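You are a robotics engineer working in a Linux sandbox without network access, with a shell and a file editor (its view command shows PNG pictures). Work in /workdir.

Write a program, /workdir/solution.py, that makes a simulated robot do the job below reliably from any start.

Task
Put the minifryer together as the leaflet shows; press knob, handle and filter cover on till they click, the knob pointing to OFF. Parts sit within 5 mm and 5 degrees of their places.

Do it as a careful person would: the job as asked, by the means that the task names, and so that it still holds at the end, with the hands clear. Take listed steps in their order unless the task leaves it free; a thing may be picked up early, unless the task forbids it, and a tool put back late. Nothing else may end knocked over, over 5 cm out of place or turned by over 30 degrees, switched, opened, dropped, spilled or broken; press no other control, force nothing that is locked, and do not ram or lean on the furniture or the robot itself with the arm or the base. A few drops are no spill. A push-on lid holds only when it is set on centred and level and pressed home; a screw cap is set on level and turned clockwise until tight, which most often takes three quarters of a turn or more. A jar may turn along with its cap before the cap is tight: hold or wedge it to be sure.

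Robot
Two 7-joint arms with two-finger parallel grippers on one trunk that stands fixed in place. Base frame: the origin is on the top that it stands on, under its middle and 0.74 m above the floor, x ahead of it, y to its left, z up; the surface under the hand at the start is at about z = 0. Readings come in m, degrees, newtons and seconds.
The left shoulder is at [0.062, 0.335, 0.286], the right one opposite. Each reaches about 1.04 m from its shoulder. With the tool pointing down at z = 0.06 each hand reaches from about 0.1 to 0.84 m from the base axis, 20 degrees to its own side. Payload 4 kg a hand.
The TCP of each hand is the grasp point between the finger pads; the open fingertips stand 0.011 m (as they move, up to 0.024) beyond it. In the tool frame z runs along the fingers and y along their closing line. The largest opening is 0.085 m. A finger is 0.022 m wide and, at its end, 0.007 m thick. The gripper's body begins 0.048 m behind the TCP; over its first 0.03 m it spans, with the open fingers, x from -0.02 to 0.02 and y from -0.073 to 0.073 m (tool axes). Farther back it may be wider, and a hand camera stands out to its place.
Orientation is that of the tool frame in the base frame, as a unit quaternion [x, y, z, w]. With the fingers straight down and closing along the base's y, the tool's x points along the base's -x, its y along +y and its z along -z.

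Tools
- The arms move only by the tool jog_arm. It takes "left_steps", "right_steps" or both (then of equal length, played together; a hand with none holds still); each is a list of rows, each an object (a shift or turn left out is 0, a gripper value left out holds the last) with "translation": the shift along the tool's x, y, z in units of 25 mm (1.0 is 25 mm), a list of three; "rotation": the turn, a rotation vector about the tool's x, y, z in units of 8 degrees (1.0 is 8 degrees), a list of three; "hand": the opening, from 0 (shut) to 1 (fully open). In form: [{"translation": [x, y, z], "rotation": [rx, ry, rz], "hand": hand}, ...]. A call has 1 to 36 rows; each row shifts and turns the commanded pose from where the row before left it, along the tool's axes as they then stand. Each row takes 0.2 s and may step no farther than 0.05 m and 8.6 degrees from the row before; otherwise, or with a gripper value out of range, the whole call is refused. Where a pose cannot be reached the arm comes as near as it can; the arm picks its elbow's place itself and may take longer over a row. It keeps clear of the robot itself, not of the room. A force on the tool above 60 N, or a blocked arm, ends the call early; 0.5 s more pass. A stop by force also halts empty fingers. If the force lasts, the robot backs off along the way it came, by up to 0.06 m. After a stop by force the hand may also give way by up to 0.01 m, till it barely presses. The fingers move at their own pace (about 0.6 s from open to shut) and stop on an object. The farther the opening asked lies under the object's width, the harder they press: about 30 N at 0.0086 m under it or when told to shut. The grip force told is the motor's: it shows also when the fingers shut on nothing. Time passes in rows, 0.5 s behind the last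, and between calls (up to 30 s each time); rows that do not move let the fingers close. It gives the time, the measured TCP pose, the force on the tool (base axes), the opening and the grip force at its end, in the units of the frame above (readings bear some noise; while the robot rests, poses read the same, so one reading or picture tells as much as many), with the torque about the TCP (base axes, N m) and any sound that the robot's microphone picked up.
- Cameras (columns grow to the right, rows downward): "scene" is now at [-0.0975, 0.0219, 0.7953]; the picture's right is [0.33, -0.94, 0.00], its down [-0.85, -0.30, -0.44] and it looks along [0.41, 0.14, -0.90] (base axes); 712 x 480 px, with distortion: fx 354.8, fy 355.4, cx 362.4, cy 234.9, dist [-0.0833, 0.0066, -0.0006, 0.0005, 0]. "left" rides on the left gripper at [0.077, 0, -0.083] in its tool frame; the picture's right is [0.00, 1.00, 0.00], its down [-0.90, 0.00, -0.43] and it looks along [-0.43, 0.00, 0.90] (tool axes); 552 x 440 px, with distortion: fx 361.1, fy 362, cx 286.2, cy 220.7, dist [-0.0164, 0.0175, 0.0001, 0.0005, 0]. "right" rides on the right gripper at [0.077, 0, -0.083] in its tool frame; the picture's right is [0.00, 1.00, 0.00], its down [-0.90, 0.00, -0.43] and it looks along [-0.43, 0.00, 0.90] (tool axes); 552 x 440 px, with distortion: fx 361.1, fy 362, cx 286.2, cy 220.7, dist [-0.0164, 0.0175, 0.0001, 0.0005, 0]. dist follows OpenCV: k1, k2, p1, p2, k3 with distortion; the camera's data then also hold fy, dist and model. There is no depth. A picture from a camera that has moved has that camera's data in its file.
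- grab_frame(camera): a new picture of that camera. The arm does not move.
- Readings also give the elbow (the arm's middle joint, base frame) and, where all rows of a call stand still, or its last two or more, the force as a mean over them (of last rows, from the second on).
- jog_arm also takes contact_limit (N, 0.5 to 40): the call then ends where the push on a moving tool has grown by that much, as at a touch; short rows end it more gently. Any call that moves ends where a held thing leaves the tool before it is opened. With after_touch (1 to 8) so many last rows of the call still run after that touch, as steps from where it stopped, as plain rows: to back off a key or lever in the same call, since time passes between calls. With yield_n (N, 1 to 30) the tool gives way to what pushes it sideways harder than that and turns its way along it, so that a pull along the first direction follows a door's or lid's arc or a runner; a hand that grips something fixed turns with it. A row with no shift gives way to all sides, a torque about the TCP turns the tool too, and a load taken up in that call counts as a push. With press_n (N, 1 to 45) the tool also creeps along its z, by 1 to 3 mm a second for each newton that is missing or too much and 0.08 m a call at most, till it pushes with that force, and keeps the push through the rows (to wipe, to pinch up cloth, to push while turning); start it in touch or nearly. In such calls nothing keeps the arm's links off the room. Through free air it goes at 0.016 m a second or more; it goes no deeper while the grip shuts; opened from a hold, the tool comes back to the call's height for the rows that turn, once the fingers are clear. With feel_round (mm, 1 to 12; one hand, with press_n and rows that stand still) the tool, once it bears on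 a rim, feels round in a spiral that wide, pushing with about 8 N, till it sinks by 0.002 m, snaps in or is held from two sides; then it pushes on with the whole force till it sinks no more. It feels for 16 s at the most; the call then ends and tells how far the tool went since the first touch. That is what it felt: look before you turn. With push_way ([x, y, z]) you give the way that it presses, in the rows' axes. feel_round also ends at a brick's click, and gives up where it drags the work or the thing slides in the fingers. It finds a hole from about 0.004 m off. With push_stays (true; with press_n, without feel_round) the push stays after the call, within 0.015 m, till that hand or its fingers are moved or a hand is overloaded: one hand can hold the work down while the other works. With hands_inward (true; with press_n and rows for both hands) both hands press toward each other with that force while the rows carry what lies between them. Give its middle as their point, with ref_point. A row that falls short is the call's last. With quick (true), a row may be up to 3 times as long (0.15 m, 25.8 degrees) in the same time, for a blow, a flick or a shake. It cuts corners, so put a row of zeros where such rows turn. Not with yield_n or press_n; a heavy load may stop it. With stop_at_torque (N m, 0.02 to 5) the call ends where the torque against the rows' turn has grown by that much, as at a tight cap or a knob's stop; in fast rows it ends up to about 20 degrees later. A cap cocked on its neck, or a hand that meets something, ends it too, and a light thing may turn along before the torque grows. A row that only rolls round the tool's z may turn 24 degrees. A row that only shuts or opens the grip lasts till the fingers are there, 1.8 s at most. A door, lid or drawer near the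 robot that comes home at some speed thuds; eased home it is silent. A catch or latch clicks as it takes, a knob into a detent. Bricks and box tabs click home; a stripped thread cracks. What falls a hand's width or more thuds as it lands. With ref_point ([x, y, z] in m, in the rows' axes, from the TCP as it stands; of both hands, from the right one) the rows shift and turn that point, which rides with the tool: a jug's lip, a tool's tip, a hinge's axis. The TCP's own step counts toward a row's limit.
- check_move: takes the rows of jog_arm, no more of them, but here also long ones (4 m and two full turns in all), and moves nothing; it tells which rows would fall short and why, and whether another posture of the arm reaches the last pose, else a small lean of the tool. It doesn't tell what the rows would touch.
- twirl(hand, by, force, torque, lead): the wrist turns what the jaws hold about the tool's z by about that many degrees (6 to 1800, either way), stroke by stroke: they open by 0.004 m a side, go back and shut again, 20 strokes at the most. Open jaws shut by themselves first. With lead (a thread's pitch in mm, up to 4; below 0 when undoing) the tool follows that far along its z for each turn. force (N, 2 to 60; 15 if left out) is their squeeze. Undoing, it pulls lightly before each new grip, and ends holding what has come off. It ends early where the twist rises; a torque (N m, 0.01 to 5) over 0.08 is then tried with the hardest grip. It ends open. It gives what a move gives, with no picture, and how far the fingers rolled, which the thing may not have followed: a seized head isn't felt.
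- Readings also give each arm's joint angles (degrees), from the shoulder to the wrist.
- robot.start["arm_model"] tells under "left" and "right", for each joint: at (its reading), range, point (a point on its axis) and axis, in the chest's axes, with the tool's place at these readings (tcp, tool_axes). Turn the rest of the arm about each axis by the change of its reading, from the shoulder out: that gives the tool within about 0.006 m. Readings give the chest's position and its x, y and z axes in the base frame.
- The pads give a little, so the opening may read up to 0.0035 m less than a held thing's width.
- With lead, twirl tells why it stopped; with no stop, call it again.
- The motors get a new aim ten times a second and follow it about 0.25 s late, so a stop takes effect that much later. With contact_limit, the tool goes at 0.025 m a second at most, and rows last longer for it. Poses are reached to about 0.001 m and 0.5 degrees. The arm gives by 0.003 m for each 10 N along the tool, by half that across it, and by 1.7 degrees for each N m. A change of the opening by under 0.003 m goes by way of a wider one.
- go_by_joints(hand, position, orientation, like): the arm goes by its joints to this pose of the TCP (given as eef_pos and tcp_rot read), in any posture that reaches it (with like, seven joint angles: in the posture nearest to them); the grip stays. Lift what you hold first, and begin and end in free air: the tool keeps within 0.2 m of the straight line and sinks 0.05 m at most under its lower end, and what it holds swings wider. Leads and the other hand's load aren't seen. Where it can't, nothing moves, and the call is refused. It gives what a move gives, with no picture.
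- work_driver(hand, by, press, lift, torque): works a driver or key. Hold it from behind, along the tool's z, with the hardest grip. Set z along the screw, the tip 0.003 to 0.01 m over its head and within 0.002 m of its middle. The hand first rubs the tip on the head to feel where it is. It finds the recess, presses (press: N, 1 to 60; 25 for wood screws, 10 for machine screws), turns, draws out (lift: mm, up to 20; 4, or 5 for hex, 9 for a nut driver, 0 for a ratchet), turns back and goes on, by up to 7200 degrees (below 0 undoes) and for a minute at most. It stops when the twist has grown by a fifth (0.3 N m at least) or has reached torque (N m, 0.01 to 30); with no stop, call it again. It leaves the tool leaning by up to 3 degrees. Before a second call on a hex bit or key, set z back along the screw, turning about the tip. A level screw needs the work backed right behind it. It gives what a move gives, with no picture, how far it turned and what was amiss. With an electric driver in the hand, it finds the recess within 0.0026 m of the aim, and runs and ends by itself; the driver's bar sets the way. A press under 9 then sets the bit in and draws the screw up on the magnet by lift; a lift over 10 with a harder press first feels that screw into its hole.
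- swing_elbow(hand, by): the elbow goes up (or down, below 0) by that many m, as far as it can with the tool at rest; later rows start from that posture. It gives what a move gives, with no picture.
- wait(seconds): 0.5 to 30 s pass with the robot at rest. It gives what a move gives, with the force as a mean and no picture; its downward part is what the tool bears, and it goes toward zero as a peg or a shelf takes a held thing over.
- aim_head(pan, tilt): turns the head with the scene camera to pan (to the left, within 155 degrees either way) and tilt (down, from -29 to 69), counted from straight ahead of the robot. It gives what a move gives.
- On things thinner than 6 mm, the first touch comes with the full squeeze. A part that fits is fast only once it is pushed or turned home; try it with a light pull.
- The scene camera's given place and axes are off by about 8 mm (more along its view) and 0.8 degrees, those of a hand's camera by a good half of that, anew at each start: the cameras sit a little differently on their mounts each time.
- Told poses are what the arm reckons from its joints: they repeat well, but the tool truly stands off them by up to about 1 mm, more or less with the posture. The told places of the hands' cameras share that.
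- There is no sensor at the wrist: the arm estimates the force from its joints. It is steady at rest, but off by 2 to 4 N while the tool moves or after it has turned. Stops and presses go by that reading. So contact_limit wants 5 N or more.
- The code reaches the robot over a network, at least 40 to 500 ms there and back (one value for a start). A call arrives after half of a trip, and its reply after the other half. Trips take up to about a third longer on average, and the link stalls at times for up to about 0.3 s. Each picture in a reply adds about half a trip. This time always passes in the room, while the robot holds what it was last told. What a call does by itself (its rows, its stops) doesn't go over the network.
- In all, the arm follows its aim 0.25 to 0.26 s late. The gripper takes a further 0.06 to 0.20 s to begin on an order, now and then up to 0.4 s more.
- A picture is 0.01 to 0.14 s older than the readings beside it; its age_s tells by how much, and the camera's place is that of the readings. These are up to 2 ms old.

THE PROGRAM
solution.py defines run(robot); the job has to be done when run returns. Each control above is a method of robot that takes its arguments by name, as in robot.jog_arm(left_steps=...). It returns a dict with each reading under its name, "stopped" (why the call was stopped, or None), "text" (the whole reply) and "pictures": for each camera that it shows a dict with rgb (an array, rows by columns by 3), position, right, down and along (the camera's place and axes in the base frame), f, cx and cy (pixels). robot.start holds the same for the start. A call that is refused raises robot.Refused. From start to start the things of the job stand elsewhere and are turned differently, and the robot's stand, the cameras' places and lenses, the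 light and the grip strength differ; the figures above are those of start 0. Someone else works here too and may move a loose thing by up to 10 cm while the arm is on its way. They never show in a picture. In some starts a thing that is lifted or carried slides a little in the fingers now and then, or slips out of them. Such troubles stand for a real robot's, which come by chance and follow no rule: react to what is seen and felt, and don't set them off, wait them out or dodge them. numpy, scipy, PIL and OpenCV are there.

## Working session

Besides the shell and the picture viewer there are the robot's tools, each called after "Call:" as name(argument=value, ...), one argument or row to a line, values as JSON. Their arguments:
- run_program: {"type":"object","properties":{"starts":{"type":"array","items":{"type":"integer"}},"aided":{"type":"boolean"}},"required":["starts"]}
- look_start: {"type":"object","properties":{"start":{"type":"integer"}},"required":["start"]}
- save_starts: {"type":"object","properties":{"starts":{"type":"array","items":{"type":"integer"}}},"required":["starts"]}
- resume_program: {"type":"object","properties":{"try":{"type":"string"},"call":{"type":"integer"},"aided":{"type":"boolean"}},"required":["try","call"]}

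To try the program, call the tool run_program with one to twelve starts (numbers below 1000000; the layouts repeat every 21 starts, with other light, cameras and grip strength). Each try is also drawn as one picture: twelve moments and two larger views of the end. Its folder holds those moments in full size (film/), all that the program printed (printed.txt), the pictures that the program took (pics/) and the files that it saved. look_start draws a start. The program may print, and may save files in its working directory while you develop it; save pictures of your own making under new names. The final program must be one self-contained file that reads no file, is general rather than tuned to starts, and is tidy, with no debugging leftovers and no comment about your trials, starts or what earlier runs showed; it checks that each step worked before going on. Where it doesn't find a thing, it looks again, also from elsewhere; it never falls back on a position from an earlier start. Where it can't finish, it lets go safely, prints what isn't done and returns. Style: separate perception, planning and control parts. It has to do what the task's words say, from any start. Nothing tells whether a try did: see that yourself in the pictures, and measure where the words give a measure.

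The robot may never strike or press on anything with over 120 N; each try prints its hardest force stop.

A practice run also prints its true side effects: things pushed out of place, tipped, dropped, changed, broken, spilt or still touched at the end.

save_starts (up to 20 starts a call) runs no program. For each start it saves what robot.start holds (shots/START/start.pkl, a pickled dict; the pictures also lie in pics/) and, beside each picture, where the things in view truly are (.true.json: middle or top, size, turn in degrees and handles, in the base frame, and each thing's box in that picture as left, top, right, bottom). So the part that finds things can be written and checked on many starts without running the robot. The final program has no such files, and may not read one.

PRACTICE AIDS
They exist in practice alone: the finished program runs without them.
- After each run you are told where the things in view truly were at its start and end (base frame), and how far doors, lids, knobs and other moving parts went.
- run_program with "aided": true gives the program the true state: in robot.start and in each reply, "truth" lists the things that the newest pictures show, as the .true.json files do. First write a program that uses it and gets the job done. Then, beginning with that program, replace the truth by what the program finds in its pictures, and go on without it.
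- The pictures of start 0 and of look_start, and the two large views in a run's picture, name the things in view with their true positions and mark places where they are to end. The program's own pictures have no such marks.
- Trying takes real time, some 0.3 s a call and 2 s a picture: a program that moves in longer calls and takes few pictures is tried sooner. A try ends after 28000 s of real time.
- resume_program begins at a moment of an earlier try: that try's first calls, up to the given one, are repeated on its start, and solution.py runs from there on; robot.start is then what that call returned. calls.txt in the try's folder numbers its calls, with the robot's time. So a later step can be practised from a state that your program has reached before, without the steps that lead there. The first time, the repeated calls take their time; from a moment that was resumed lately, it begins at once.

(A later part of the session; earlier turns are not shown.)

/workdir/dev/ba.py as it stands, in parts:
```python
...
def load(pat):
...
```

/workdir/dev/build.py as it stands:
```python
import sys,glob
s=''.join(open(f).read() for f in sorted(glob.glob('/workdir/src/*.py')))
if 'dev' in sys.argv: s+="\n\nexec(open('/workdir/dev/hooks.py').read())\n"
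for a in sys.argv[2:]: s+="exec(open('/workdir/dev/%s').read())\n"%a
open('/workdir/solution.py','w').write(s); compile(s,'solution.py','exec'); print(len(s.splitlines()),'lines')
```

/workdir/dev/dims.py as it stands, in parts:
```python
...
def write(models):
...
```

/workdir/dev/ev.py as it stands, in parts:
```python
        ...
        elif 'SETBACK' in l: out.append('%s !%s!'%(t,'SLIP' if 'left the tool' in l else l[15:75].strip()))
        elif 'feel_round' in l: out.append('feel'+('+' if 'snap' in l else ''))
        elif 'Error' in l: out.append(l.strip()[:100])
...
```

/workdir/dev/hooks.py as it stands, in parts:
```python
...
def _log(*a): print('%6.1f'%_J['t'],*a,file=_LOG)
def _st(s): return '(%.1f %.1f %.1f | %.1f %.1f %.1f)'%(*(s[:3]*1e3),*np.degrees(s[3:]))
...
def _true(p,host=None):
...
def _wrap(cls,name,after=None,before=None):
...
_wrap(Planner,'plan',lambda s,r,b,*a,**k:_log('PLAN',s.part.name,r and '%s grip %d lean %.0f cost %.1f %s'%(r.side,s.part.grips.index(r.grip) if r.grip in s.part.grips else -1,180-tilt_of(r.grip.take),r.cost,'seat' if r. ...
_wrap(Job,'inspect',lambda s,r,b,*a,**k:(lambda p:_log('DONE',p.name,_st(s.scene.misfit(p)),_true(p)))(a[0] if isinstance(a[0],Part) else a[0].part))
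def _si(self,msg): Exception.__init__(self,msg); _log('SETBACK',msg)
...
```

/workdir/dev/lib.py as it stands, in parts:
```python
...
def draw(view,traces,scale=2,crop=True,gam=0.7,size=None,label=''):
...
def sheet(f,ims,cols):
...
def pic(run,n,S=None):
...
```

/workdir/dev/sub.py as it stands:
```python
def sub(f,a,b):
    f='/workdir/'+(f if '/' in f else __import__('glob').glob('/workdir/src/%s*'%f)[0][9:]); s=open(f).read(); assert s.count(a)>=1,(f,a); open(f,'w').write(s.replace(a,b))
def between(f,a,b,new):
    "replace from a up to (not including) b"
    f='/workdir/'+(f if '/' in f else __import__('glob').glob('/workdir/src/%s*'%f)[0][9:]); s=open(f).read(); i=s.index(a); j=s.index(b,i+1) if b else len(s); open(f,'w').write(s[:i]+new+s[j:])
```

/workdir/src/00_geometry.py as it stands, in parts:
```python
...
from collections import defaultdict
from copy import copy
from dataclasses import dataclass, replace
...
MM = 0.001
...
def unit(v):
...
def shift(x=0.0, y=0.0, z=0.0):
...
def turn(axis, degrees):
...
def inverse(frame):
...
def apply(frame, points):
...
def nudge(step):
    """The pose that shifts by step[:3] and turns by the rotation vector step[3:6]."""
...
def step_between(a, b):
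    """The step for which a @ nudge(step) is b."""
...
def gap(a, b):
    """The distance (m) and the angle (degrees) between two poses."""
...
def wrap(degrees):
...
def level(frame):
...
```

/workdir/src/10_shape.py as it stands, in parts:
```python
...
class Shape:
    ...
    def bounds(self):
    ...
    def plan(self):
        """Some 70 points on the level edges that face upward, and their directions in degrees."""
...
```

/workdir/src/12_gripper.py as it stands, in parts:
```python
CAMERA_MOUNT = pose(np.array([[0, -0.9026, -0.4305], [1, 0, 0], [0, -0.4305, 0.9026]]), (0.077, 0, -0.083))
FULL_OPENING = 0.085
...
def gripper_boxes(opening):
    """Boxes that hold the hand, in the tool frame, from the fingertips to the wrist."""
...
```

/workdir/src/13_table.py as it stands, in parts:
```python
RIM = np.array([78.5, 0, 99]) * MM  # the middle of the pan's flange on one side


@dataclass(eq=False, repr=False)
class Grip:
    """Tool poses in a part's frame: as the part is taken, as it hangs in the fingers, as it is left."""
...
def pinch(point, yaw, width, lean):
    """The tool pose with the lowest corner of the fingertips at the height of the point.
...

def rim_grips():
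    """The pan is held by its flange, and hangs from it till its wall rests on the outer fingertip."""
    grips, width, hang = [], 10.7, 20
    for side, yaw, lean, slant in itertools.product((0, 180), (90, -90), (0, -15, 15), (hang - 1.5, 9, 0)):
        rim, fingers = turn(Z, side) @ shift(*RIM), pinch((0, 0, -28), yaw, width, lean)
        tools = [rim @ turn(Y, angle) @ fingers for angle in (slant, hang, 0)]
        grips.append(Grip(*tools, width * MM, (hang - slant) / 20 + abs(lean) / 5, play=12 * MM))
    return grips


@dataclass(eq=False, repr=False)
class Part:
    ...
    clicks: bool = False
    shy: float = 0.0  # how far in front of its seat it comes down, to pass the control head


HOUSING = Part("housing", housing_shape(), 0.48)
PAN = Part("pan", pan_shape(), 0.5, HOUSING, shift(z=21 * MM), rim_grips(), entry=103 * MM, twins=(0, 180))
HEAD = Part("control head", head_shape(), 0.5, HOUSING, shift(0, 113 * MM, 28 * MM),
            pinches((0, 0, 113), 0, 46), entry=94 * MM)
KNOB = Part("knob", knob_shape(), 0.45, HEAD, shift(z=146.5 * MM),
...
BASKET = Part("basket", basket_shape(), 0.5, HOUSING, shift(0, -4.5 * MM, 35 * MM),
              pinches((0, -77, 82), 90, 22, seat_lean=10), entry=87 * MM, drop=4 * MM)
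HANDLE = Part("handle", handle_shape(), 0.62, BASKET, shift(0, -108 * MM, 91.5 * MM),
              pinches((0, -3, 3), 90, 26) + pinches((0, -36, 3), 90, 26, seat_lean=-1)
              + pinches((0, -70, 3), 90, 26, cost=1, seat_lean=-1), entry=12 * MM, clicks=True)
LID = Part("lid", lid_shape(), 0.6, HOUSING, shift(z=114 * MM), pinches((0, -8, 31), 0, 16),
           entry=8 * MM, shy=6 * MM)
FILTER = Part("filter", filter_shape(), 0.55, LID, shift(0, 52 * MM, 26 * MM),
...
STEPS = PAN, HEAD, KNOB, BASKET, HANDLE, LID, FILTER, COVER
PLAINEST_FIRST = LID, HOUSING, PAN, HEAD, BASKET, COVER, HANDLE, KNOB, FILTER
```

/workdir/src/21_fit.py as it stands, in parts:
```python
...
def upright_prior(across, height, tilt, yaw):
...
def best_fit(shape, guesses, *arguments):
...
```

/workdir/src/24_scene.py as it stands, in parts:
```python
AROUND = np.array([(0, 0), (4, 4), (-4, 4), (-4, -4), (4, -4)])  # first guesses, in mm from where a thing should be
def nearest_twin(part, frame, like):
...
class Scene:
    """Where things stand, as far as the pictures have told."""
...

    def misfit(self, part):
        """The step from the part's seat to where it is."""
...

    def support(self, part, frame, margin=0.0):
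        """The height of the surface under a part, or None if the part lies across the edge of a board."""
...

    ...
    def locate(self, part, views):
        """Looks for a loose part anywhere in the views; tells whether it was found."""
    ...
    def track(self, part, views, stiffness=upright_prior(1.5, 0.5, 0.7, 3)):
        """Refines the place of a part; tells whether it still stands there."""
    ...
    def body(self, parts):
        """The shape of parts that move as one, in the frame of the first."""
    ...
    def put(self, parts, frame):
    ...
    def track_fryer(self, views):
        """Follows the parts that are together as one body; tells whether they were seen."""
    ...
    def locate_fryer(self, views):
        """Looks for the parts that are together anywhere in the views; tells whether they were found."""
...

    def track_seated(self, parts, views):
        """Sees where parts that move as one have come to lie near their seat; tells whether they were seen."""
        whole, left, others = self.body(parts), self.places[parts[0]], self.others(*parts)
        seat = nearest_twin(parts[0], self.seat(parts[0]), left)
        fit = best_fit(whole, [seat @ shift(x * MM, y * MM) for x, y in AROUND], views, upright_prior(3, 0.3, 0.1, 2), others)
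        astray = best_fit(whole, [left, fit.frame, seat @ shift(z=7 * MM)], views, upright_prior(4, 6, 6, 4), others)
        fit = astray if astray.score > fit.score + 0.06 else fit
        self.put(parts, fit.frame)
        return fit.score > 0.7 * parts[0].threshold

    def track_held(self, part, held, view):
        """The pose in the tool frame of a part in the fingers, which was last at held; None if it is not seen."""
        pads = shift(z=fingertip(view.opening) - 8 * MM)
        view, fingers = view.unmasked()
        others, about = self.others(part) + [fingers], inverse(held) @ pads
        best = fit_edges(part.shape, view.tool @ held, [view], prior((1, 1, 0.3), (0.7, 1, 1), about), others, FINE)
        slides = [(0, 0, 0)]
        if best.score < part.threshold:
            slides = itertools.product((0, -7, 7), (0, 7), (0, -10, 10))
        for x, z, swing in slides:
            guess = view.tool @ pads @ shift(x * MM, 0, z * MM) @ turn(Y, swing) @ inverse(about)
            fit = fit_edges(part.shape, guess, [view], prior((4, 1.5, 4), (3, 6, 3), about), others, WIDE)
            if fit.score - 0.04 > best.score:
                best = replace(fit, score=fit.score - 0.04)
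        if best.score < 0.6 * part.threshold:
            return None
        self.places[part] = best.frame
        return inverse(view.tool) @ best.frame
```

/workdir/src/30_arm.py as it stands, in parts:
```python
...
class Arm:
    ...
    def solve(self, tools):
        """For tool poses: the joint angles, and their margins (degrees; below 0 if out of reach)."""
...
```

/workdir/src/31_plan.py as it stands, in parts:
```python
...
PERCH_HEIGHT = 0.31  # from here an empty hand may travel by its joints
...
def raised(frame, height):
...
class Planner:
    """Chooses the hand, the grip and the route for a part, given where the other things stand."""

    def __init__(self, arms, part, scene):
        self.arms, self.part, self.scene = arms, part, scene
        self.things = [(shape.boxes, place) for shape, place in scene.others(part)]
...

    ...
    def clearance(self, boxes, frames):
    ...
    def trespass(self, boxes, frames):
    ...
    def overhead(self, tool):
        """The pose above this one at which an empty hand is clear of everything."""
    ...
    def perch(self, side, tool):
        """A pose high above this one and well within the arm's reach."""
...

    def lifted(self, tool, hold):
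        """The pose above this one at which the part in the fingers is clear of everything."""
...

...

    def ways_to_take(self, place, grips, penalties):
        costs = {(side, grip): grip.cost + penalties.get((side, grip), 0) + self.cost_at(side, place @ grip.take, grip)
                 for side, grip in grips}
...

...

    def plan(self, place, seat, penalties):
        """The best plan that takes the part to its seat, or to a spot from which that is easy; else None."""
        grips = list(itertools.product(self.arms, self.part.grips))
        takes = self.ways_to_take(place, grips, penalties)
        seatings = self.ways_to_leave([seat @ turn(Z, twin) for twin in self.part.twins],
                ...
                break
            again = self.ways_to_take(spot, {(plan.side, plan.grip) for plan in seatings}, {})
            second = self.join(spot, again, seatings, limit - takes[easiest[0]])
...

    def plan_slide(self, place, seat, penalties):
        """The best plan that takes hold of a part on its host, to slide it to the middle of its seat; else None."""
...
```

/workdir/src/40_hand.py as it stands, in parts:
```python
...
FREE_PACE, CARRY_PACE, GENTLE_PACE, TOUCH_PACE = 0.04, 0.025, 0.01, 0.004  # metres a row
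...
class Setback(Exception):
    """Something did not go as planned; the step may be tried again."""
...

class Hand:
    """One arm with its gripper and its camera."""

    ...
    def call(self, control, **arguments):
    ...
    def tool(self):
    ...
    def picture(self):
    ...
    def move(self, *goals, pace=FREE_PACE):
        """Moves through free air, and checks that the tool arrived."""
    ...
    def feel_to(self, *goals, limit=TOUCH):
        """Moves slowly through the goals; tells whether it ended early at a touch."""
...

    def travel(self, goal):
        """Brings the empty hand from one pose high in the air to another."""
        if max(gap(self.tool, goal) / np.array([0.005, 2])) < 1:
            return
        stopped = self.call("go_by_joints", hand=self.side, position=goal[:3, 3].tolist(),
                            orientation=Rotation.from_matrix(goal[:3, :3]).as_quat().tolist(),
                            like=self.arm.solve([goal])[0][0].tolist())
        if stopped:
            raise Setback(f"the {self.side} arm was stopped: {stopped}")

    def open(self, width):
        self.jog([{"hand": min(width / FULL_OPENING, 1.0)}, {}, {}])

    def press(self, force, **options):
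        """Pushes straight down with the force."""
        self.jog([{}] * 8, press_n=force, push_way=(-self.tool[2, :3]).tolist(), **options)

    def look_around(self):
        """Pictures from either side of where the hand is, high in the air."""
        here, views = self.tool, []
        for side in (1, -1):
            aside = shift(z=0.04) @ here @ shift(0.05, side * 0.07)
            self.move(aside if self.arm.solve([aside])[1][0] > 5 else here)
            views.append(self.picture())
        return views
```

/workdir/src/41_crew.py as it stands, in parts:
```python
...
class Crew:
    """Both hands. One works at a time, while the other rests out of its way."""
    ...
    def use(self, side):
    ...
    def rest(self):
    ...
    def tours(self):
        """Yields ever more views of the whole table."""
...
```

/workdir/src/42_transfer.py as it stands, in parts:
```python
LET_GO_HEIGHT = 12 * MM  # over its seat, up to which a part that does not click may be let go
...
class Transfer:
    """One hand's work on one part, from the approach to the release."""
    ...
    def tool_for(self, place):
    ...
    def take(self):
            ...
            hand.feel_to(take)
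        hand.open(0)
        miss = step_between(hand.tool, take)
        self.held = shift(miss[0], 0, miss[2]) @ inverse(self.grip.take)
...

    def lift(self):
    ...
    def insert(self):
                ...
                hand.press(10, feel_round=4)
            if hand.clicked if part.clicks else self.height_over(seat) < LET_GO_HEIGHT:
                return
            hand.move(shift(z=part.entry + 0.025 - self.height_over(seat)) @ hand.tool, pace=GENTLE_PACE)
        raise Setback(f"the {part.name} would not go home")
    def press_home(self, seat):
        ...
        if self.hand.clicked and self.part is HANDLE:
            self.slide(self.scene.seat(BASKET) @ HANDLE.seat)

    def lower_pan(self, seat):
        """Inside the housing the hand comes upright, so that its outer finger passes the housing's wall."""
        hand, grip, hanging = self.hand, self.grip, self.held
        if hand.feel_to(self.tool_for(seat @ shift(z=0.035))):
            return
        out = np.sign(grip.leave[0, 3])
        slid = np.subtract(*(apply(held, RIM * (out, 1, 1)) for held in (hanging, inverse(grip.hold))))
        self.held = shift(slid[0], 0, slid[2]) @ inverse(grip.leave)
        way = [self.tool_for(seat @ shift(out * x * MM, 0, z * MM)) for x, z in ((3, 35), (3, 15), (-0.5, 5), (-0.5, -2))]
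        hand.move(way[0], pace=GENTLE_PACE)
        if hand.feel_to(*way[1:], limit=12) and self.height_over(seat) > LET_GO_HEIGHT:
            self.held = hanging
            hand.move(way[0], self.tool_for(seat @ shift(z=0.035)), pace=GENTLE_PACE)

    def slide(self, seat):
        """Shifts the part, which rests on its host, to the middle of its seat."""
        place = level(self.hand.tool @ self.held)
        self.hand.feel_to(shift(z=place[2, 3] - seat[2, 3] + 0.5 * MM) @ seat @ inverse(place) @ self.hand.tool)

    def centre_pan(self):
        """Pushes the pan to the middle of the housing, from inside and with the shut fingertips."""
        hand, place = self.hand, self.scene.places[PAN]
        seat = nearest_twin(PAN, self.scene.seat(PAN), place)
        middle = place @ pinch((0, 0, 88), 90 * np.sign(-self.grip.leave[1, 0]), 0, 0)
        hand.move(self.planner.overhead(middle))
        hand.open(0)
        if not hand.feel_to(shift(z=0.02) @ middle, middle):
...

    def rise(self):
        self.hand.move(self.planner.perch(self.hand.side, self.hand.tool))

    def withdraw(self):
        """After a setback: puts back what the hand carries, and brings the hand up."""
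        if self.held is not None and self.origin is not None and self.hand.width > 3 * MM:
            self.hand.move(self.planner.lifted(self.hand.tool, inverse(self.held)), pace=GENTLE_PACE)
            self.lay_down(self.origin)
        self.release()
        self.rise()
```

```bash
cd /workdir && grep -n -A14 'PLAN knob' runs/019_start68/log.txt | cut -c1-260
```

```text
79: 315.0 PLAN knob right grip 2 lean 30 cost 8.1 RELAY
80- 328.1   v40 track knob True 0.83/0.6 (0.4 -0.8 0.0 | 0.0 0.0 -0.6) err(2.0 -0.3 -0.1 yaw 0.4 tilt 0.0/0)
81- 331.2     #162 r jog_arm {'hand': 24} z 235.1 w 24.4 F [0.7, -0.9, 1.2] G 0.2  
82- 334.4   v41 track knob True 0.80/1.0 (-0.1 0.4 -0.4 | 0.0 0.1 0.2) err(1.9 -0.7 -0.5 yaw 0.6 tilt 0.2/0)
83- 339.1     #166 r jog_arm {'contact_limit': 8} z 38.0 w 24.4 F [-1.7, 1.1, 0.1] G 0.1  
84- 340.2   v42 track knob True 0.87/0.9 (1.2 -0.1 -0.3 | 0.0 -0.1 -0.1) err(0.9 -0.0 -0.8 yaw 0.5 tilt 0.1/0)
85- 341.9     #169 r jog_arm {'hand': 0} z 39.2 w 12.0 F [-1.4, 1.7, 0.3] G 29.6  
86- 347.9   v43 held knob 0.76/0.8 0.75/0.9 (0.3 -1.0 0.1 | -0.8 -0.1 0.2) w 12.0 err(0.3 0.1 -0.8 yaw 0.6 tilt 0.8/1)
87- 351.9     #173 r jog_arm {} z 244.5 w 0.0 F [-2.0, 0.2, -0.9] G 22.2 HEARD thud STOP stopped in row 13 (right hand): the held thing left the tool; the commanded pose is now the measured one
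88- 351.9 SETBACK the right arm was stopped: stopped in row 13 (right hand): the held thing left the tool; the commanded pose is now the measured one
89- 353.4     #174 r jog_arm {'hand': 24} z 244.4 w 24.0 F [-2.0, 0.4, -1.1] G 0.1  
90- 356.2     #176 r jog_arm {'hand': 85} z 244.3 w 85.0 F [-1.7, 0.6, -1.5] G 0.0  
91- 362.7   v45 locate knob False 0.05/2.0 0.05/2.0 0.04/2.0  
92- 449.9   v55 track_fryer housing True 0.65/4.2 0.65/4.2 (-0.6 -0.8 0.3 | 0.1 -0.2 -0.2) err(0.7 -0.1 0.8 yaw -0.1 tilt 0.1/0)
93- 449.9   v55 locate knob False 0.14/3.9 0.14/3.8 0.14/3.8  
```

```bash
cd /workdir/dev && python - <<'E' 2>&1 | tail -20
from lib import *
a=cv2.imread('/workdir/runs/019_start70/film/11_194s.png'); b=cv2.imread(sorted(glob.glob('/workdir/runs/019_start72/film/*'))[0]); c=cv2.imread(sorted(glob.glob('/workdir/runs/019_start68/film/*'))[-1])
print(a.shape)
ims=[cv2.resize(x,None,fx=520/x.shape[1],fy=520/x.shape[1],interpolation=cv2.INTER_AREA) for x in (a,b,c)]
for n in (43,44,45):
    v=pic('019_start68',n); ims.append(draw(v,[],.94,crop=False)); print(n,v.tool[:3,3].round(3),[(t['centre'],t['tilt']) for t in v.d['truth'] if 'knob' in t['name']])
sheet('/tmp/s.png',ims,3)
v=pic('019_start70',19); print(v.tool.round(2),v.d['q'])
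E
```

```text
(400, 640, 3)
43 [ 0.181 -0.306  0.243] [([0.169, -0.299, 0.215], 1)]
44 [ 0.289 -0.237  0.327] [([0.29, -0.39, 0.011], 180)]
45 [ 0.43  -0.237  0.324] [([0.29, -0.39, 0.011], 180)]
[[ 0.76  0.65  0.01  0.23]
 [ 0.65 -0.75 -0.05  0.66]
 [-0.03  0.04 -1.    0.36]
 [ 0.    0.    0.    1.  ]] [-66.0, 9.1, -1.6, 86.4, -1.3, 86.7, 23.5]
```

View /tmp/s.png

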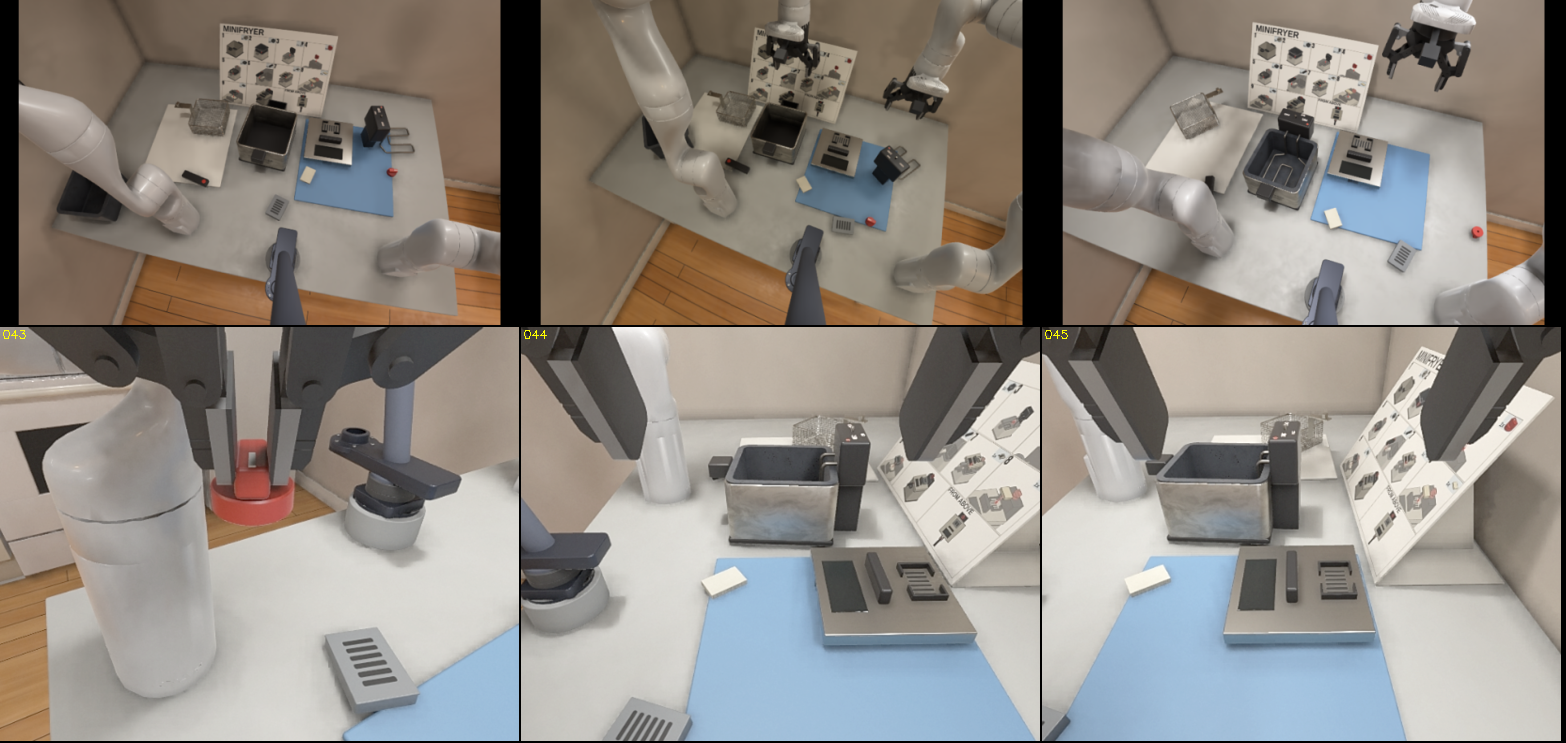

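```bash
cd /workdir/dev && python - <<'E' 2>&1 | tail -20
from sub import *
between('13','def rim_grips','@dataclass(eq=False, repr=False)\nclass Part','''def rim_grips():
    """The pan is held by its wall, with its flange hooked over the outer pad, and hangs a little askew."""
    grips, width, hang = [], 8.0, 8
    for side, yaw, lean, slant in itertools.product((0, 180), (90, -90), (0, -15, 15), (hang, 0)):
        rim, fingers = turn(Z, side) @ shift(*RIM), pinch((0, 0, -RIM_DEPTH / MM - abs(lean) / 3), yaw, width, lean)
        tools = [rim @ turn(Y, angle) @ fingers for angle in (slant, hang, 0)]
        grips.append(Grip(*tools, width * MM, (hang - slant) / 6 + abs(lean) / 5, play=12 * MM))
    return grips


''')
sub('13',"on one side\n","on one side\nRIM_DEPTH = 50 * MM  # of the fingertips below it\n")
sub('13','''to pass the control head
''','''to pass the control head
    slack: float = np.inf  # off its seat by more than this, it is shifted to the middle
''')
sub('13','rim_grips(), entry=103 * MM, twins=(0, 180))','rim_grips(),\n           entry=103 * MM, twins=(0, 180), slack=1.6 * MM)')
sub('13','entry=94 * MM)','entry=94 * MM, slack=3.2 * MM)')
sub('13','seat_lean=-1), entry=12 * MM, clicks=True)','seat_lean=-1), entry=12 * MM, clicks=True, slack=2.8 * MM)')
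sub('13','shy=6 * MM)','shy=6 * MM, slack=2.5 * MM)')
between('42','    def lower_pan','    def slide','''    def lower_pan(self, seat):
        """Inside the housing the hand comes upright, so that its outer finger passes the housing's wall."""
        hand, grip, hanging = self.hand, self.grip, self.held
        halfway = RIM_DEPTH + 10 * MM
        if hand.feel_to(self.tool_for(seat @ shift(z=halfway))):
            return
        out = np.sign(grip.leave[0, 3])
        slid = np.subtract(*(apply(held, RIM * (out, 1, 1)) for held in (hanging, inverse(grip.hold))))
        self.held = shift(slid[0], 0, slid[2]) @ inverse(grip.leave)
        way = [self.tool_for(seat @ shift(out * x, 0, z))
               for x, z in ((0.004, halfway), (0.004, 0.03), (0.001, 0.015), (0.001, -0.002))]
        hand.move(way[0], pace=GENTLE_PACE)
        if hand.feel_to(*way[1:], limit=12) and self.height_over(seat) > LET_GO_HEIGHT:
            self.held = hanging
            hand.move(way[0], self.tool_for(seat @ shift(z=halfway)), pace=GENTLE_PACE)

''')
sub('31','''    def lifted(self, tool, hold):''','''    def vantages(self, side, tool, point):
        """Two poses high in the air, and as near the tool's as may be, from which the hand's camera sees the point."""
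        axes = turn(Y, 180)
        eye, sight = (axes @ CAMERA_MOUNT)[:3, [3, 2]].T
        height = PERCH_HEIGHT + 0.03 - point[2]
        aside = shift(sight[0] / sight[2] * (height + eye[2]) - eye[0], 0, height) @ axes
        poses = [shift(*point) @ turn(Z, yaw) @ aside for yaw in range(0, 360, 20)]
        joints, margins = self.arms[side].solve(poses + [tool])
        hand = gripper_boxes(FULL_OPENING)
        good = [i for i, at in enumerate(poses)
                if margins[i] > 10 and not self.trespass(hand, [at]) and self.clearance(hand, [at]) > 0.04]
        pairs = [(a, b) for a in good for b in good if 50 < gap(poses[a], poses[b])[1] < 90]
        best = min(pairs, key=lambda pair: np.abs(wrap(np.diff(joints[[-1, *pair]], axis=0))).sum(), default=good[:1])
        return [poses[i] for i in best]

    def lifted(self, tool, hold):''')
between('40','    def travel','    def open','''    def travel(self, goal):
        """Brings the hand from one pose high in the air to another, if need be by way of a third."""
        if max(gap(self.tool, goal) / np.array([0.005, 2])) < 1:
            return
        shoulder = self.arm.shoulder
        for x, z in ((0.35, 0.15), (0.45, 0.1), (0.3, 0.25)):
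            if self.swing_to(goal):
                return
            self.swing_to(shift(*shoulder + (x, 0, z)) @ turn(Y, 180))
        raise Setback(f"the {self.side} arm finds no way")

    def swing_to(self, goal):
        """Goes by the joints; tells whether the arm found a way."""
        try:
            stopped = self.call("go_by_joints", hand=self.side, position=goal[:3, 3].tolist(),
                                orientation=Rotation.from_matrix(goal[:3, :3]).as_quat().tolist(),
                                like=self.arm.solve([goal])[0][0].tolist())
        except Setback:
            return False
        if stopped:
            raise Setback(f"the {self.side} arm was stopped: {stopped}")
        return True

''')
between('40','    def look_around',None,'\n')
E
python - <<'E'
import pickle,numpy as np
for s in range(40):
    d=pickle.load(open('/workdir/shots/%d/start.pkl'%s,'rb'))
    if s%21 in(9,0,1,2) or s<12: print(s,np.round(d['left_eef_pos'],2),np.round(d['right_eef_pos'],2),np.round(d['right_joint angles']),np.round(d['left_joint angles']))
print(d['arm_model']['left']['range'])
E
```

```text
0 [0.45 0.07 0.38] [ 0.46 -0.29  0.32] [-42.  33. -80.  87.  32.  88. 142.] [ 22.  24. -20.  64.   8.  93. 140.]
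1 [ 0.46 -0.06  0.38] [ 0.38 -0.58  0.37] [ -23.   12.   19.   82.   -4.   87. -138.] [ 46.  36.   4.  44.  -2. 101. 137.]
2 [0.44 0.13 0.34] [ 0.5  -0.22  0.29] [-22.  33. -62.  82.  29.  82. 140.] [  6.  19. -30.  81.   9.  83. 144.]
3 [0.42 0.19 0.3 ] [ 0.43 -0.16  0.34] [ -6.  18. -43.  85.  12.  82. 143.] [-10.  16. -40.  95.  10.  74. 148.]
4 [0.36 0.09 0.34] [ 0.4  -0.37  0.32] [110. -37.  76. 100.  36.  91. 143.] [ 24.  11. -17.  88.   3.  82. 139.]
5 [0.45 0.08 0.37] [ 0.49 -0.24  0.31] [-27.  32. -66.  82.  29.  85. 142.] [ 21.  22. -18.  68.   7.  90. 142.]
6 [0.42 0.2  0.29] [ 0.42 -0.18  0.34] [-15.  17. -49.  87.  12.  82. 145.] [ -5.  13. -32.  96.   7.  73. 152.]
7 [0.44 0.14 0.34] [ 0.4  -0.23  0.37] [-42.  18. -77.  87.  17.  89. 145.] [  0.  20. -38.  81.  12.  84. 142.]
8 [0.35 0.13 0.37] [ 0.39 -0.24  0.38] [-46.  23. -88.  87.  23.  91. 139.] [ 11.   7. -27.  88.   3.  85. 142.]
9 [0.42 0.2  0.35] [ 0.43 -0.18  0.36] [-12.  16. -47.  84.  12.  85. 145.] [-31.  27. -81.  86.  26.  90. 132.]
10 [ 0.54 -0.04  0.3 ] [ 0.42 -0.55  0.37] [  -1.   17.   44.   79.  -12.   89. -136.] [ 34.  45. -10.  41.   7.  94. 139.]
11 [ 0.54 -0.01  0.3 ] [ 0.35 -0.52  0.35] [ -16.    4.   20.   94.   -2.   82. -144.] [ 28.  42. -18.  47.  12.  92. 139.]
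21 [0.37 0.08 0.36] [ 0.36 -0.28  0.36] [114. -30.  68.  98.  28.  93. 133.] [ 21.  13. -24.  83.   5.  85. 136.]
22 [ 0.46 -0.06  0.38] [ 0.42 -0.47  0.28] [  12.   14.   42.   98.  -10.   72. -148.] [ 46.  36.   4.  41.  -2. 102. 137.]
23 [0.37 0.09 0.37] [ 0.45 -0.3   0.32] [-46.  35. -86.  89.  35.  89. 140.] [ 20.  12. -23.  82.   5.  86. 137.]
30 [0.42 0.19 0.34] [ 0.42 -0.2   0.38] [-30.  22. -73.  82.  21.  91. 138.] [ -3.  12. -29.  89.   6.  80. 153.]
[[-175.0, 175.0], [-126.0, 126.0], [-175.0, 175.0], [2.0, 145.0], [-175.0, 175.0], [-117.0, 117.0], [-175.0, 175.0]]
```

```bash
cd /workdir/dev && python - <<'E' 2>&1 | tail -20
from sub import *
between('40','    def travel','    def open','''    def travel(self, goal):
        """Brings the hand from one pose high in the air to another, if need be by way of a third."""
        if max(gap(self.tool, goal) / np.array([0.005, 2])) < 1:
            return
        for x, z in ((0.4, 0.15), (0.5, 0.1), (0.3, 0.25), (0.4, 0.2)):
            if self.swing_to(goal):
                return
            halfway = shift(*self.arm.shoulder + (x, 0, z)) @ turn(Y, 180)
            if not self.swing_to(halfway):
                self.move(raised(self.tool, halfway[2, 3]), halfway)
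        raise Setback(f"the {self.side} arm finds no way")

    def swing_to(self, goal):
        """Goes by the joints, and ends with the elbow upright; tells whether the arm found a way."""
        try:
            stopped = self.call("go_by_joints", hand=self.side, position=goal[:3, 3].tolist(),
                                orientation=Rotation.from_matrix(goal[:3, :3]).as_quat().tolist(),
                                like=self.arm.solve([goal])[0][0].tolist())
        except Setback:
            return False
        if stopped:
            raise Setback(f"the {self.side} arm was stopped: {stopped}")
        return True

''')
sub('24','''    def support(self''','''    def seated(self, part):
        misfit = self.misfit(part)
        return np.all(np.abs(misfit) < np.r_[10 * MM, 10 * MM, 3 * MM, np.radians((3.5, 3.5, 10))])

    def support(self''')
between('42','    def rise',None,'''    def rise(self):
        self.hand.move(self.planner.perch(self.hand.side, self.hand.tool))

    def put_back(self):
        """Lays the part down where it was taken, if it is still in the fingers."""
        if self.held is not None and self.origin is not None and self.hand.width > 3 * MM:
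            self.hand.move(self.planner.lifted(self.hand.tool, inverse(self.held)), pace=GENTLE_PACE)
            self.lay_down(self.origin)


''')
sub('42','''            if hand.clicked if part.clicks else self.height_over(seat) < LET_GO_HEIGHT:
                return''','''            if hand.clicked if part.clicks else self.height_over(seat) < LET_GO_HEIGHT:
                self.origin = None
                return''')
between('42','    def centre_pan','        hand.open(0)\n        if not hand.feel_to(shift(z=0.02)','''    def centre_pan(self):
        """Pushes the pan to the middle of the housing, from inside and with the shut fingertips."""
        hand, place, seat = self.hand, self.scene.places[PAN], self.plan.goal
        middle = place @ pinch((0, 0, 88), 90 * np.sign(-self.grip.leave[1, 0]), 0, 0)
        hand.travel(self.planner.perch(hand.side, middle))
        hand.move(self.planner.overhead(middle))
''')
open('/workdir/src/43_job.py','w').write('''ATTEMPTS = 12


class Job:
    """The steps of the assembly."""

    def __init__(self, robot):
        self.crew = Crew(robot)
        self.scene = Scene({side: arm.shoulder for side, arm in self.crew.arms.items()})
        self.transfer = None  # the one that is under way
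        self.clicked = set()  # the parts that were heard to click home
        self.penalties = defaultdict(float)  # for each hand and grip that has failed

    def planner(self, part):
        return Planner(self.crew.arms, part, self.scene, self.penalties)

    def survey(self):
        for views in self.crew.tours():
            self.scene.survey(views)
            if len(self.scene.places) == len(PLAINEST_FIRST):
                break
        for side, hand in self.crew.hands.items():
            hand.mount_error = nudge(self.scene.mounts[side])
        if HOUSING not in self.scene.places:
            raise Setback("the housing is not to be seen")

    def look_at(self, part, point):
        hand, views = self.crew.hand, []
        for vantage in self.planner(part).vantages(hand.side, hand.tool, point):
            hand.travel(vantage)
            views.append(hand.picture())
        return views

    def search(self, part):
        """Finds a part that was lost from sight: first under the place where it last was, then anywhere."""
        scene, near = self.scene, []
        last = scene.places.pop(part, None)
        if last is not None:
            near = self.look_at(part, np.r_[last[:2, 3], 0.05])
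        for views in itertools.chain([[]], self.crew.tours()):
            if scene.recover(part, near + views):
                return
        raise Setback(f"the {part.name} is not to be seen")

    def begin(self, planner, plan):
        if plan is None:
            raise Setback(f"no hand can bring the {planner.part.name} to its place")
        self.transfer = Transfer(self.crew.use(plan.side), planner, plan)
        return self.transfer

    def finish(self, transfer):
        """Lets go of the part and, if it was put on the fryer, sees how it sits."""
        part = transfer.part
        transfer.release()
        views = [transfer.hand.picture()]
        transfer.rise()
        self.transfer = None
        if transfer.plan.seats:
            views += self.look_at(part, apply(self.scene.seat(part), part.shape.bounds[1] * Z))
            if not self.scene.inspect(part, views):
                raise Setback(f"the {part.name} is not where it was put")

    def break_off(self, setback):
        """Puts back what the hand carries, and brings the hand up."""
        transfer, self.transfer = self.transfer, None
        if transfer:
            self.penalties[transfer.hand.side, transfer.grip] += 0.5 if isinstance(setback, Moved) else 3
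            for step in transfer.put_back, transfer.release, transfer.rise:
                with suppress(Setback):
                    step()

    def bring(self, part):
        """Carries the part to its seat, or to a spot from which that is easier."""
        planner = self.planner(part)
        transfer = self.begin(planner, planner.plan(self.scene.places[part], self.scene.seat(part)))
        transfer.take()
        transfer.lift()
        if transfer.plan.seats:
            transfer.insert()
            self.clicked |= {part} if part.clicks else set()
        else:
            transfer.lay_down(transfer.plan.goal)
        self.finish(transfer)

    def centre(self, part):
        """Shifts a part that has play on its seat to the middle."""
        planner = self.planner(part)
        transfer = self.begin(planner, planner.plan_slide(self.scene.places[part], self.scene.seat(part)))
        if part is PAN:
            transfer.centre_pan()
        else:
            transfer.take()
            transfer.slide()
        self.finish(transfer)

    def install(self, part):
        scene, lost, shifts = self.scene, part not in self.scene.places, 0
        for _ in range(ATTEMPTS):
            if lost:
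                self.search(part)
                lost = False
            try:
                if not (part in self.clicked if part.clicks else scene.seated(part)):
                    self.bring(part)
                elif shifts < 3 and scene.astray(part) > part.slack + shifts * 0.4 * MM:
                    shifts += 1
                    self.centre(part)
                else:
                    scene.fryer.append(part)
                    return
            except Setback as setback:
                print("Trying again:", setback)
                self.break_off(setback)
                lost = True
        raise Setback(f"the {part.name} could not be fitted")

    def run(self):
        try:
            self.survey()
            for part in STEPS:
                if part not in self.scene.fryer:
                    self.install(part)
        except Setback as setback:
            print("Giving up:", setback)
        with suppress(Setback):
            self.crew.rest()
        for part in STEPS:
            if part not in self.scene.fryer or self.scene.astray(part) > 5 * MM:
                print(f"Not done: the {part.name} is not in its place")


def run(robot):
    Job(robot).run()
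''')
sub('00','from copy import copy','from contextlib import suppress\nfrom copy import copy')
between('24','    def misfit','    def support','''    def home(self, part):
        """Where the part belongs, given where the housing stands."""
        return level(self.places[HOUSING]) if part is HOUSING else self.home(part.host) @ part.seat

    def misfit(self, part, seat):
        """The step from the seat to where the part is."""
        return step_between(seat, nearest_twin(part, self.places[part], seat))

    def seated(self, part):
        limits = np.r_[np.array([10, 10, 3]) * MM, np.radians([3.5, 3.5, 10])]
        return np.all(np.abs(self.misfit(part, self.seat(part))) < limits)

    def astray(self, part):
        """How far a seated part is from its home, with a degree counted as a millimetre."""
        misfit = self.misfit(part, self.home(part))
        return max(np.linalg.norm(misfit[:2]), abs(np.degrees(misfit[5])) * MM)

''')
between('24','    def track_seated','    def track_held','''    def track_seated(self, parts, views):
        """Sees where parts that move as one have come to lie near their seat; tells whether they were seen."""
        whole, left, others = self.body(parts), self.places[parts[0]], self.others(*parts)
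        seat = nearest_twin(parts[0], self.seat(parts[0]), left)
        fit = best_fit(whole, [seat @ shift(x * MM, y * MM) for x, y in AROUND], views, upright_prior(3, 0.3, 0.1, 2), others)
        askew = best_fit(whole, [left, fit.frame, seat @ shift(z=7 * MM)], views, upright_prior(4, 6, 6, 4), others)
        fit = askew if askew.score > fit.score + 0.06 else fit
        self.put(parts, fit.frame)
        return fit.score > 0.7 * parts[0].threshold

    def inspect(self, part, views):
        """Sees how a part sits that has just been put on the fryer; tells whether both were seen."""
        parts = [part]
        if part is HANDLE:
            parts.insert(0, BASKET)
            self.places[BASKET] = level(self.places[HANDLE]) @ inverse(HANDLE.seat)
        for _ in range(2):
            seen = self.track_fryer(views)
            if parts[0].host is not HOUSING:
                self.track(part.host, views)
            seen &= self.track_seated(parts, views)
        return seen

    def recover(self, part, views):
        """Looks for the fryer and for a part, on its seat or anywhere else; tells whether both were found."""
        if not views or not (self.track_fryer(views) or self.locate_fryer(views)):
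            return False
        if self.locate(part, views):
            return True
        self.places[part] = self.seat(part)
        if not self.track_seated([part], views):
            del self.places[part]
        return part in self.places

''')
sub('42','self.slide(self.scene.seat(BASKET) @ HANDLE.seat)','self.slide()')
between('42','    def slide','    def centre_pan','''    def slide(self):
        """Shifts the part, which rests on its host, to its home."""
        place = level(self.hand.tool @ self.held)
        home = nearest_twin(self.part, self.scene.home(self.part), place)
        self.hand.feel_to(shift(z=place[2, 3] - home[2, 3] + 0.5 * MM) @ home @ inverse(place) @ self.hand.tool)

''')
sub('31','''    def __init__(self, arms, part, scene):
        self.arms, self.part, self.scene = arms, part, scene''','''    def __init__(self, arms, part, scene, penalties):
        self.arms, self.part, self.scene, self.penalties = arms, part, scene, penalties''')
sub('31','def ways_to_take(self, place, grips, penalties):','def ways_to_take(self, place, grips):')
sub('31','penalties.get((side, grip), 0)','self.penalties[side, grip]')
sub('31','seat, penalties):','seat):')
sub('31','self.ways_to_take(place, grips, penalties)','self.ways_to_take(place, grips)')
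sub('31','for plan in seatings}, {})','for plan in seatings})')
sub('dev/hooks.py',"_wrap(Job,'inspect',lambda s,r,b,*a,**k:(lambda p:_log('DONE',p.name,_st(s.scene.misfit(p)),_true(p)))(a[0] if isinstance(a[0],Part) else a[0].part))","_wrap(Scene,'inspect',lambda s,r,b,p,*a,**k:_log('DONE',p.name,_st(s.misfit(p,s.home(p))),_true(p,HOUSING)))\n_wrap(Job,'centre',None,lambda s,p:_log('CENTRE',p.name))")
sub('dev/ev.py',"        elif 'feel_round'","        elif 'CENTRE' in l: out.append('ctr')\n        elif 'feel_round'")
E
cat t_plan.py; cd .. ; python dev/build.py dev
```

```text
from surv import *
P={k:globals()[k.upper()] for k in NAMES}
def arms_of(n):
    s=pickle.load(open(glob.glob(f'/workdir/runs/01[456]_start{n}/start.pkl')[0],'rb')); ch=pose(np.array(s['chest axes']).T,s['chest position'])
    return {h:Arm(s['arm_model'][h],ch) for h in ('left','right')}
def scene_of(n):
    arms=arms_of(n); S=Scene({h:a.shoulder for h,a in arms.items()}); F,S.mounts,B,S.bounds=pickle.load(open(f'/workdir/dev/scenes/{n}.pkl','rb'))
    S.places={P[k]:T for k,T in F.items()}; S.boards=[(board_shape(round(b[0,1,0]*2e3)),f) for b,f in B]; return arms,S
if __name__=='__main__':
  print([p.name for p in STEPS])
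  for n in (list(map(int,sys.argv[1:])) or range(42,63)):
    arms,S=scene_of(n); t0=time.time(); line=''
    for p in STEPS:
        line+=' |'
        for _ in range(3):
            r=Planner(arms,p,S).plan(S.places[p],S.seat(p),{})
            line+=(' %s %2.0f %4.1f'%(r.side[0],180-tilt_of(r.grip.take),r.cost) if r else ' ---------')
            if not r or r.seats: break
            S.places[p]=r.goal; line+=' >'
        S.places[p]=S.seat(p); S.fryer.append(p)
    print('%2d %2.0f'%(n%21,time.time()-t0),line)
1823 lines
```

```bash
cd /workdir/dev && python - <<'E' 2>&1 | tail -20
from sub import *
sub('40','''class Hand:''','''class DeadEnd(Exception):
    """The job cannot be finished."""


class Hand:''')
sub('43','raise Setback("the housing','raise DeadEnd("the housing')
sub('43','raise Setback(f"the {part.name} is not to be seen")','raise DeadEnd(f"the {part.name} is not to be seen")')
sub('43','raise Setback(f"the {part.name} could not be fitted")','raise DeadEnd(f"the {part.name} could not be fitted")')
sub('43','''            if lost:
                self.search(part)
                lost = False
            try:
''','''            try:
                if lost:
                    self.search(part)
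                    lost = False
''')
sub('43','''        except Setback as setback:
            print("Giving up:", setback)''','''        except (Setback, DeadEnd) as reason:
            print("Giving up:", reason)''')
sub('dev/t_plan.py','Planner(arms,p,S).plan(S.places[p],S.seat(p),{})','Planner(arms,p,S,defaultdict(float)).plan(S.places[p],S.seat(p))')
sub('dev/t_plan.py',"S.places[p]=S.seat(p); S.fryer.append(p)","""S.places[p]=S.seat(p); pl=Planner(arms,p,S,defaultdict(float))
        if r and len(pl.vantages(r.side,r.goal@r.grip.leave,apply(S.seat(p),p.shape.bounds[1]*Z)))<2: line+=' NOV'
        if p.slack<1 and not pl.plan_slide(S.places[p],S.seat(p)): line+=' NOS'
        S.fryer.append(p)""")
E
(python t_plan.py $(seq 42 52) > /tmp/a.txt 2>&1 &) ; python t_plan.py $(seq 53 62) 2>&1 | tail -12; sleep 15; tail -12 /tmp/a.txt
```

```text
['pan', 'control head', 'knob', 'basket', 'handle', 'lid', 'filter', 'filter cover']
11 17  | l  8  1.0 | r  0  0.1 | l  0  1.1 | l  0  0.1 | l  0  0.1 | r  0  0.1 | r 20  1.9 | r 40 10.5 > r  0  0.2
12 18  | l  8  2.4 | r 10  0.5 NOV | l 10  0.5 | l  0  0.1 | l 20  7.1 > l 10  1.4 | l  0  0.1 | l  0  0.3 | l  0  0.1
13 37  | l  8  2.5 | l 20  1.7 | l  0  0.2 | l  0  0.1 | l 10  4.2 | l  0  0.1 | l 30 10.2 > l  0  0.1 | l  0  0.5
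14 12  | l  8  2.5 | r 10  0.7 NOV | l  0  0.1 | l  0  0.1 | l  0  3.0 | l  0  0.1 | l  0  0.2 | r 10  1.1
15 11  | l  0  3.9 | r  0  0.1 | l 20  1.5 | l  0  0.1 | l 10  1.7 | r  0  0.5 | l  0  0.1 | l  0  0.1
16 12  | l  8  2.6 | l 30  3.3 | l  0  0.2 | l  0  0.1 | r  0  0.2 | l  0  0.1 | l  0  0.1 | l 10  0.9
17 15  | l  8  2.3 | r 10  0.9 NOV | l 10  0.5 | l  0  0.1 | l 20  7.1 > l  0  0.4 | l  0  0.1 | r 20  1.6 | l 10  0.5
18 13  | l  8  2.2 | l 10  1.2 | l 10  1.1 | l  0  0.1 | r  0  5.3 > l  0  0.2 | l  0  0.1 | l  0  0.1 | l 10  0.6
19  9  | l  8  2.5 | l 10  0.8 | l 10  0.4 | l  0  0.1 | r 10  0.7 | l  0  0.1 | r 10  0.4 NOV | l 10  0.5
20  9  | l  0  3.8 | r  0  0.1 | l  0  0.1 | l  0  0.2 | l 10  1.2 | l  0  0.1 | l  0  0.2 | r 10  0.8
['pan', 'control head', 'knob', 'basket', 'handle', 'lid', 'filter', 'filter cover']
 0 14  | l  8  2.3 | r 10  0.8 NOV | l  0  0.2 | l  0  0.2 | r  0  0.1 | l  0  0.1 | l 10  0.5 | l 20  1.7
 1 15  | r  8  2.3 | r  0  0.2 | r  0  0.5 | l  0  0.2 | r  0  0.2 | l  0  0.1 | l  0  0.3 | l  0  0.1
 2 15  | l  8  2.7 | r 10  1.4 NOV | l  0  0.1 | l  0  0.1 | l 30  7.1 | l  0  0.1 | r 10  0.7 | l  0  0.1
 3 16  | l  8  2.4 | r 20  2.8 NOV | l  0  0.1 | l  0  0.1 | l 30  8.1 > l 10  0.5 | l  0  0.1 | l  0  0.2 | r 10  1.5 NOV
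 4 12  | l  8  3.6 | r  0  0.2 | l  0  0.1 | l  0  0.2 | r 30  3.8 | l  0  0.2 | l  0  0.1 | l  0  0.1
 5 12  | l  8  2.6 | r 10  0.5 | r 30  8.4 > l  0  0.2 | l 10  0.5 | l 20  7.5 > r 10  0.5 | l  0  0.1 | r  0  0.2 | l 10  0.7
 6 14  | l  8  3.1 | r 20  1.6 NOV | l  0  0.1 | l  0  0.1 | r 20  4.0 | l  0  0.1 | r 10  0.5 NOV | l  0  0.1
 7 18  | l  8  2.2 | r  0  0.2 | l 10  1.1 | l  0  0.1 | r 10  7.0 > r 10  0.5 | l  0  0.1 | l  0  0.1 | l 10  0.5
 8 15  | l  0  3.7 | l 10  1.3 | r 20  1.6 NOV | l  0  0.1 | l 10  6.2 > l 10  0.6 | l  0  0.1 | r 20  2.6 NOV | l  0  0.1
 9 13  | l  8  2.5 | l  0  0.2 | l  0  0.2 | l  0  0.1 | r 10  0.5 | l  0  0.1 | l 10  0.5 | l  0  0.2
10 10  | r  8  2.6 | r  0  0.2 | r 10  0.6 | l  0  0.1 | l  0  0.2 | r  0  0.1 | l 10  0.5 | r 30  3.6
```

```bash
cd /workdir/dev && python - <<'E' 2>&1 | tail -20
from sub import *
between('31','    def vantages','    def lifted','''    def vantages(self, side, tool, point):
        """Two poses high in the air, and as near the tool's as may be, from which the hand's camera sees the point."""
        arm, hand, down = self.arms[side], gripper_boxes(FULL_OPENING), turn(Y, 180)
        eye, sight = (down @ CAMERA_MOUNT)[:3, [3, 2]].T
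        height = PERCH_HEIGHT + 0.03 - point[2]
        aside = shift(sight[0] / sight[2] * (height + eye[2]) - eye[0], 0, height) @ down
        for lean in (0, 10, 20, 30):
            tipped = shift(*point) @ turn(unit(np.cross(point - arm.shoulder, Z)), lean)
            poses = [raised(tipped @ turn(Z, yaw) @ aside, PERCH_HEIGHT) for yaw in range(0, 360, 20)]
            joints, margins = arm.solve(poses + [tool])
            good = [i for i, at in enumerate(poses)
                    if margins[i] > 10 and not self.trespass(hand, [at]) and self.clearance(hand, [at]) > 0.04]
            pairs = [(a, b) for a in good for b in good if 50 < gap(poses[a], poses[b])[1] < 90]
            if pairs:
                best = min(pairs, key=lambda pair: np.abs(np.diff(joints[[-1, *pair]], axis=0)).sum())
                return [poses[i] for i in best]
        return []

''')
E
(python t_plan.py 42 44 45 > /tmp/a.txt 2>&1 &) ; python t_plan.py 48 50 61 2>&1 | tail -3; sleep 5; tail -3 /tmp/a.txt; cd ..; python dev/build.py dev
```

```text
 6 15  | l  8  3.1 | r 20  1.6 | l  0  0.1 | l  0  0.1 | r 20  4.0 | l  0  0.1 | r 10  0.5 | l  0  0.1
 8 10  | l  0  3.7 | l 10  1.3 | r 20  1.6 | l  0  0.1 | l 10  6.2 > l 10  0.6 | l  0  0.1 | r 20  2.6 | l  0  0.1
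19  8  | l  8  2.5 | l 10  0.8 | l 10  0.4 | l  0  0.1 | r 10  0.7 | l  0  0.1 | r 10  0.4 | l 10  0.5
1830 lines
```

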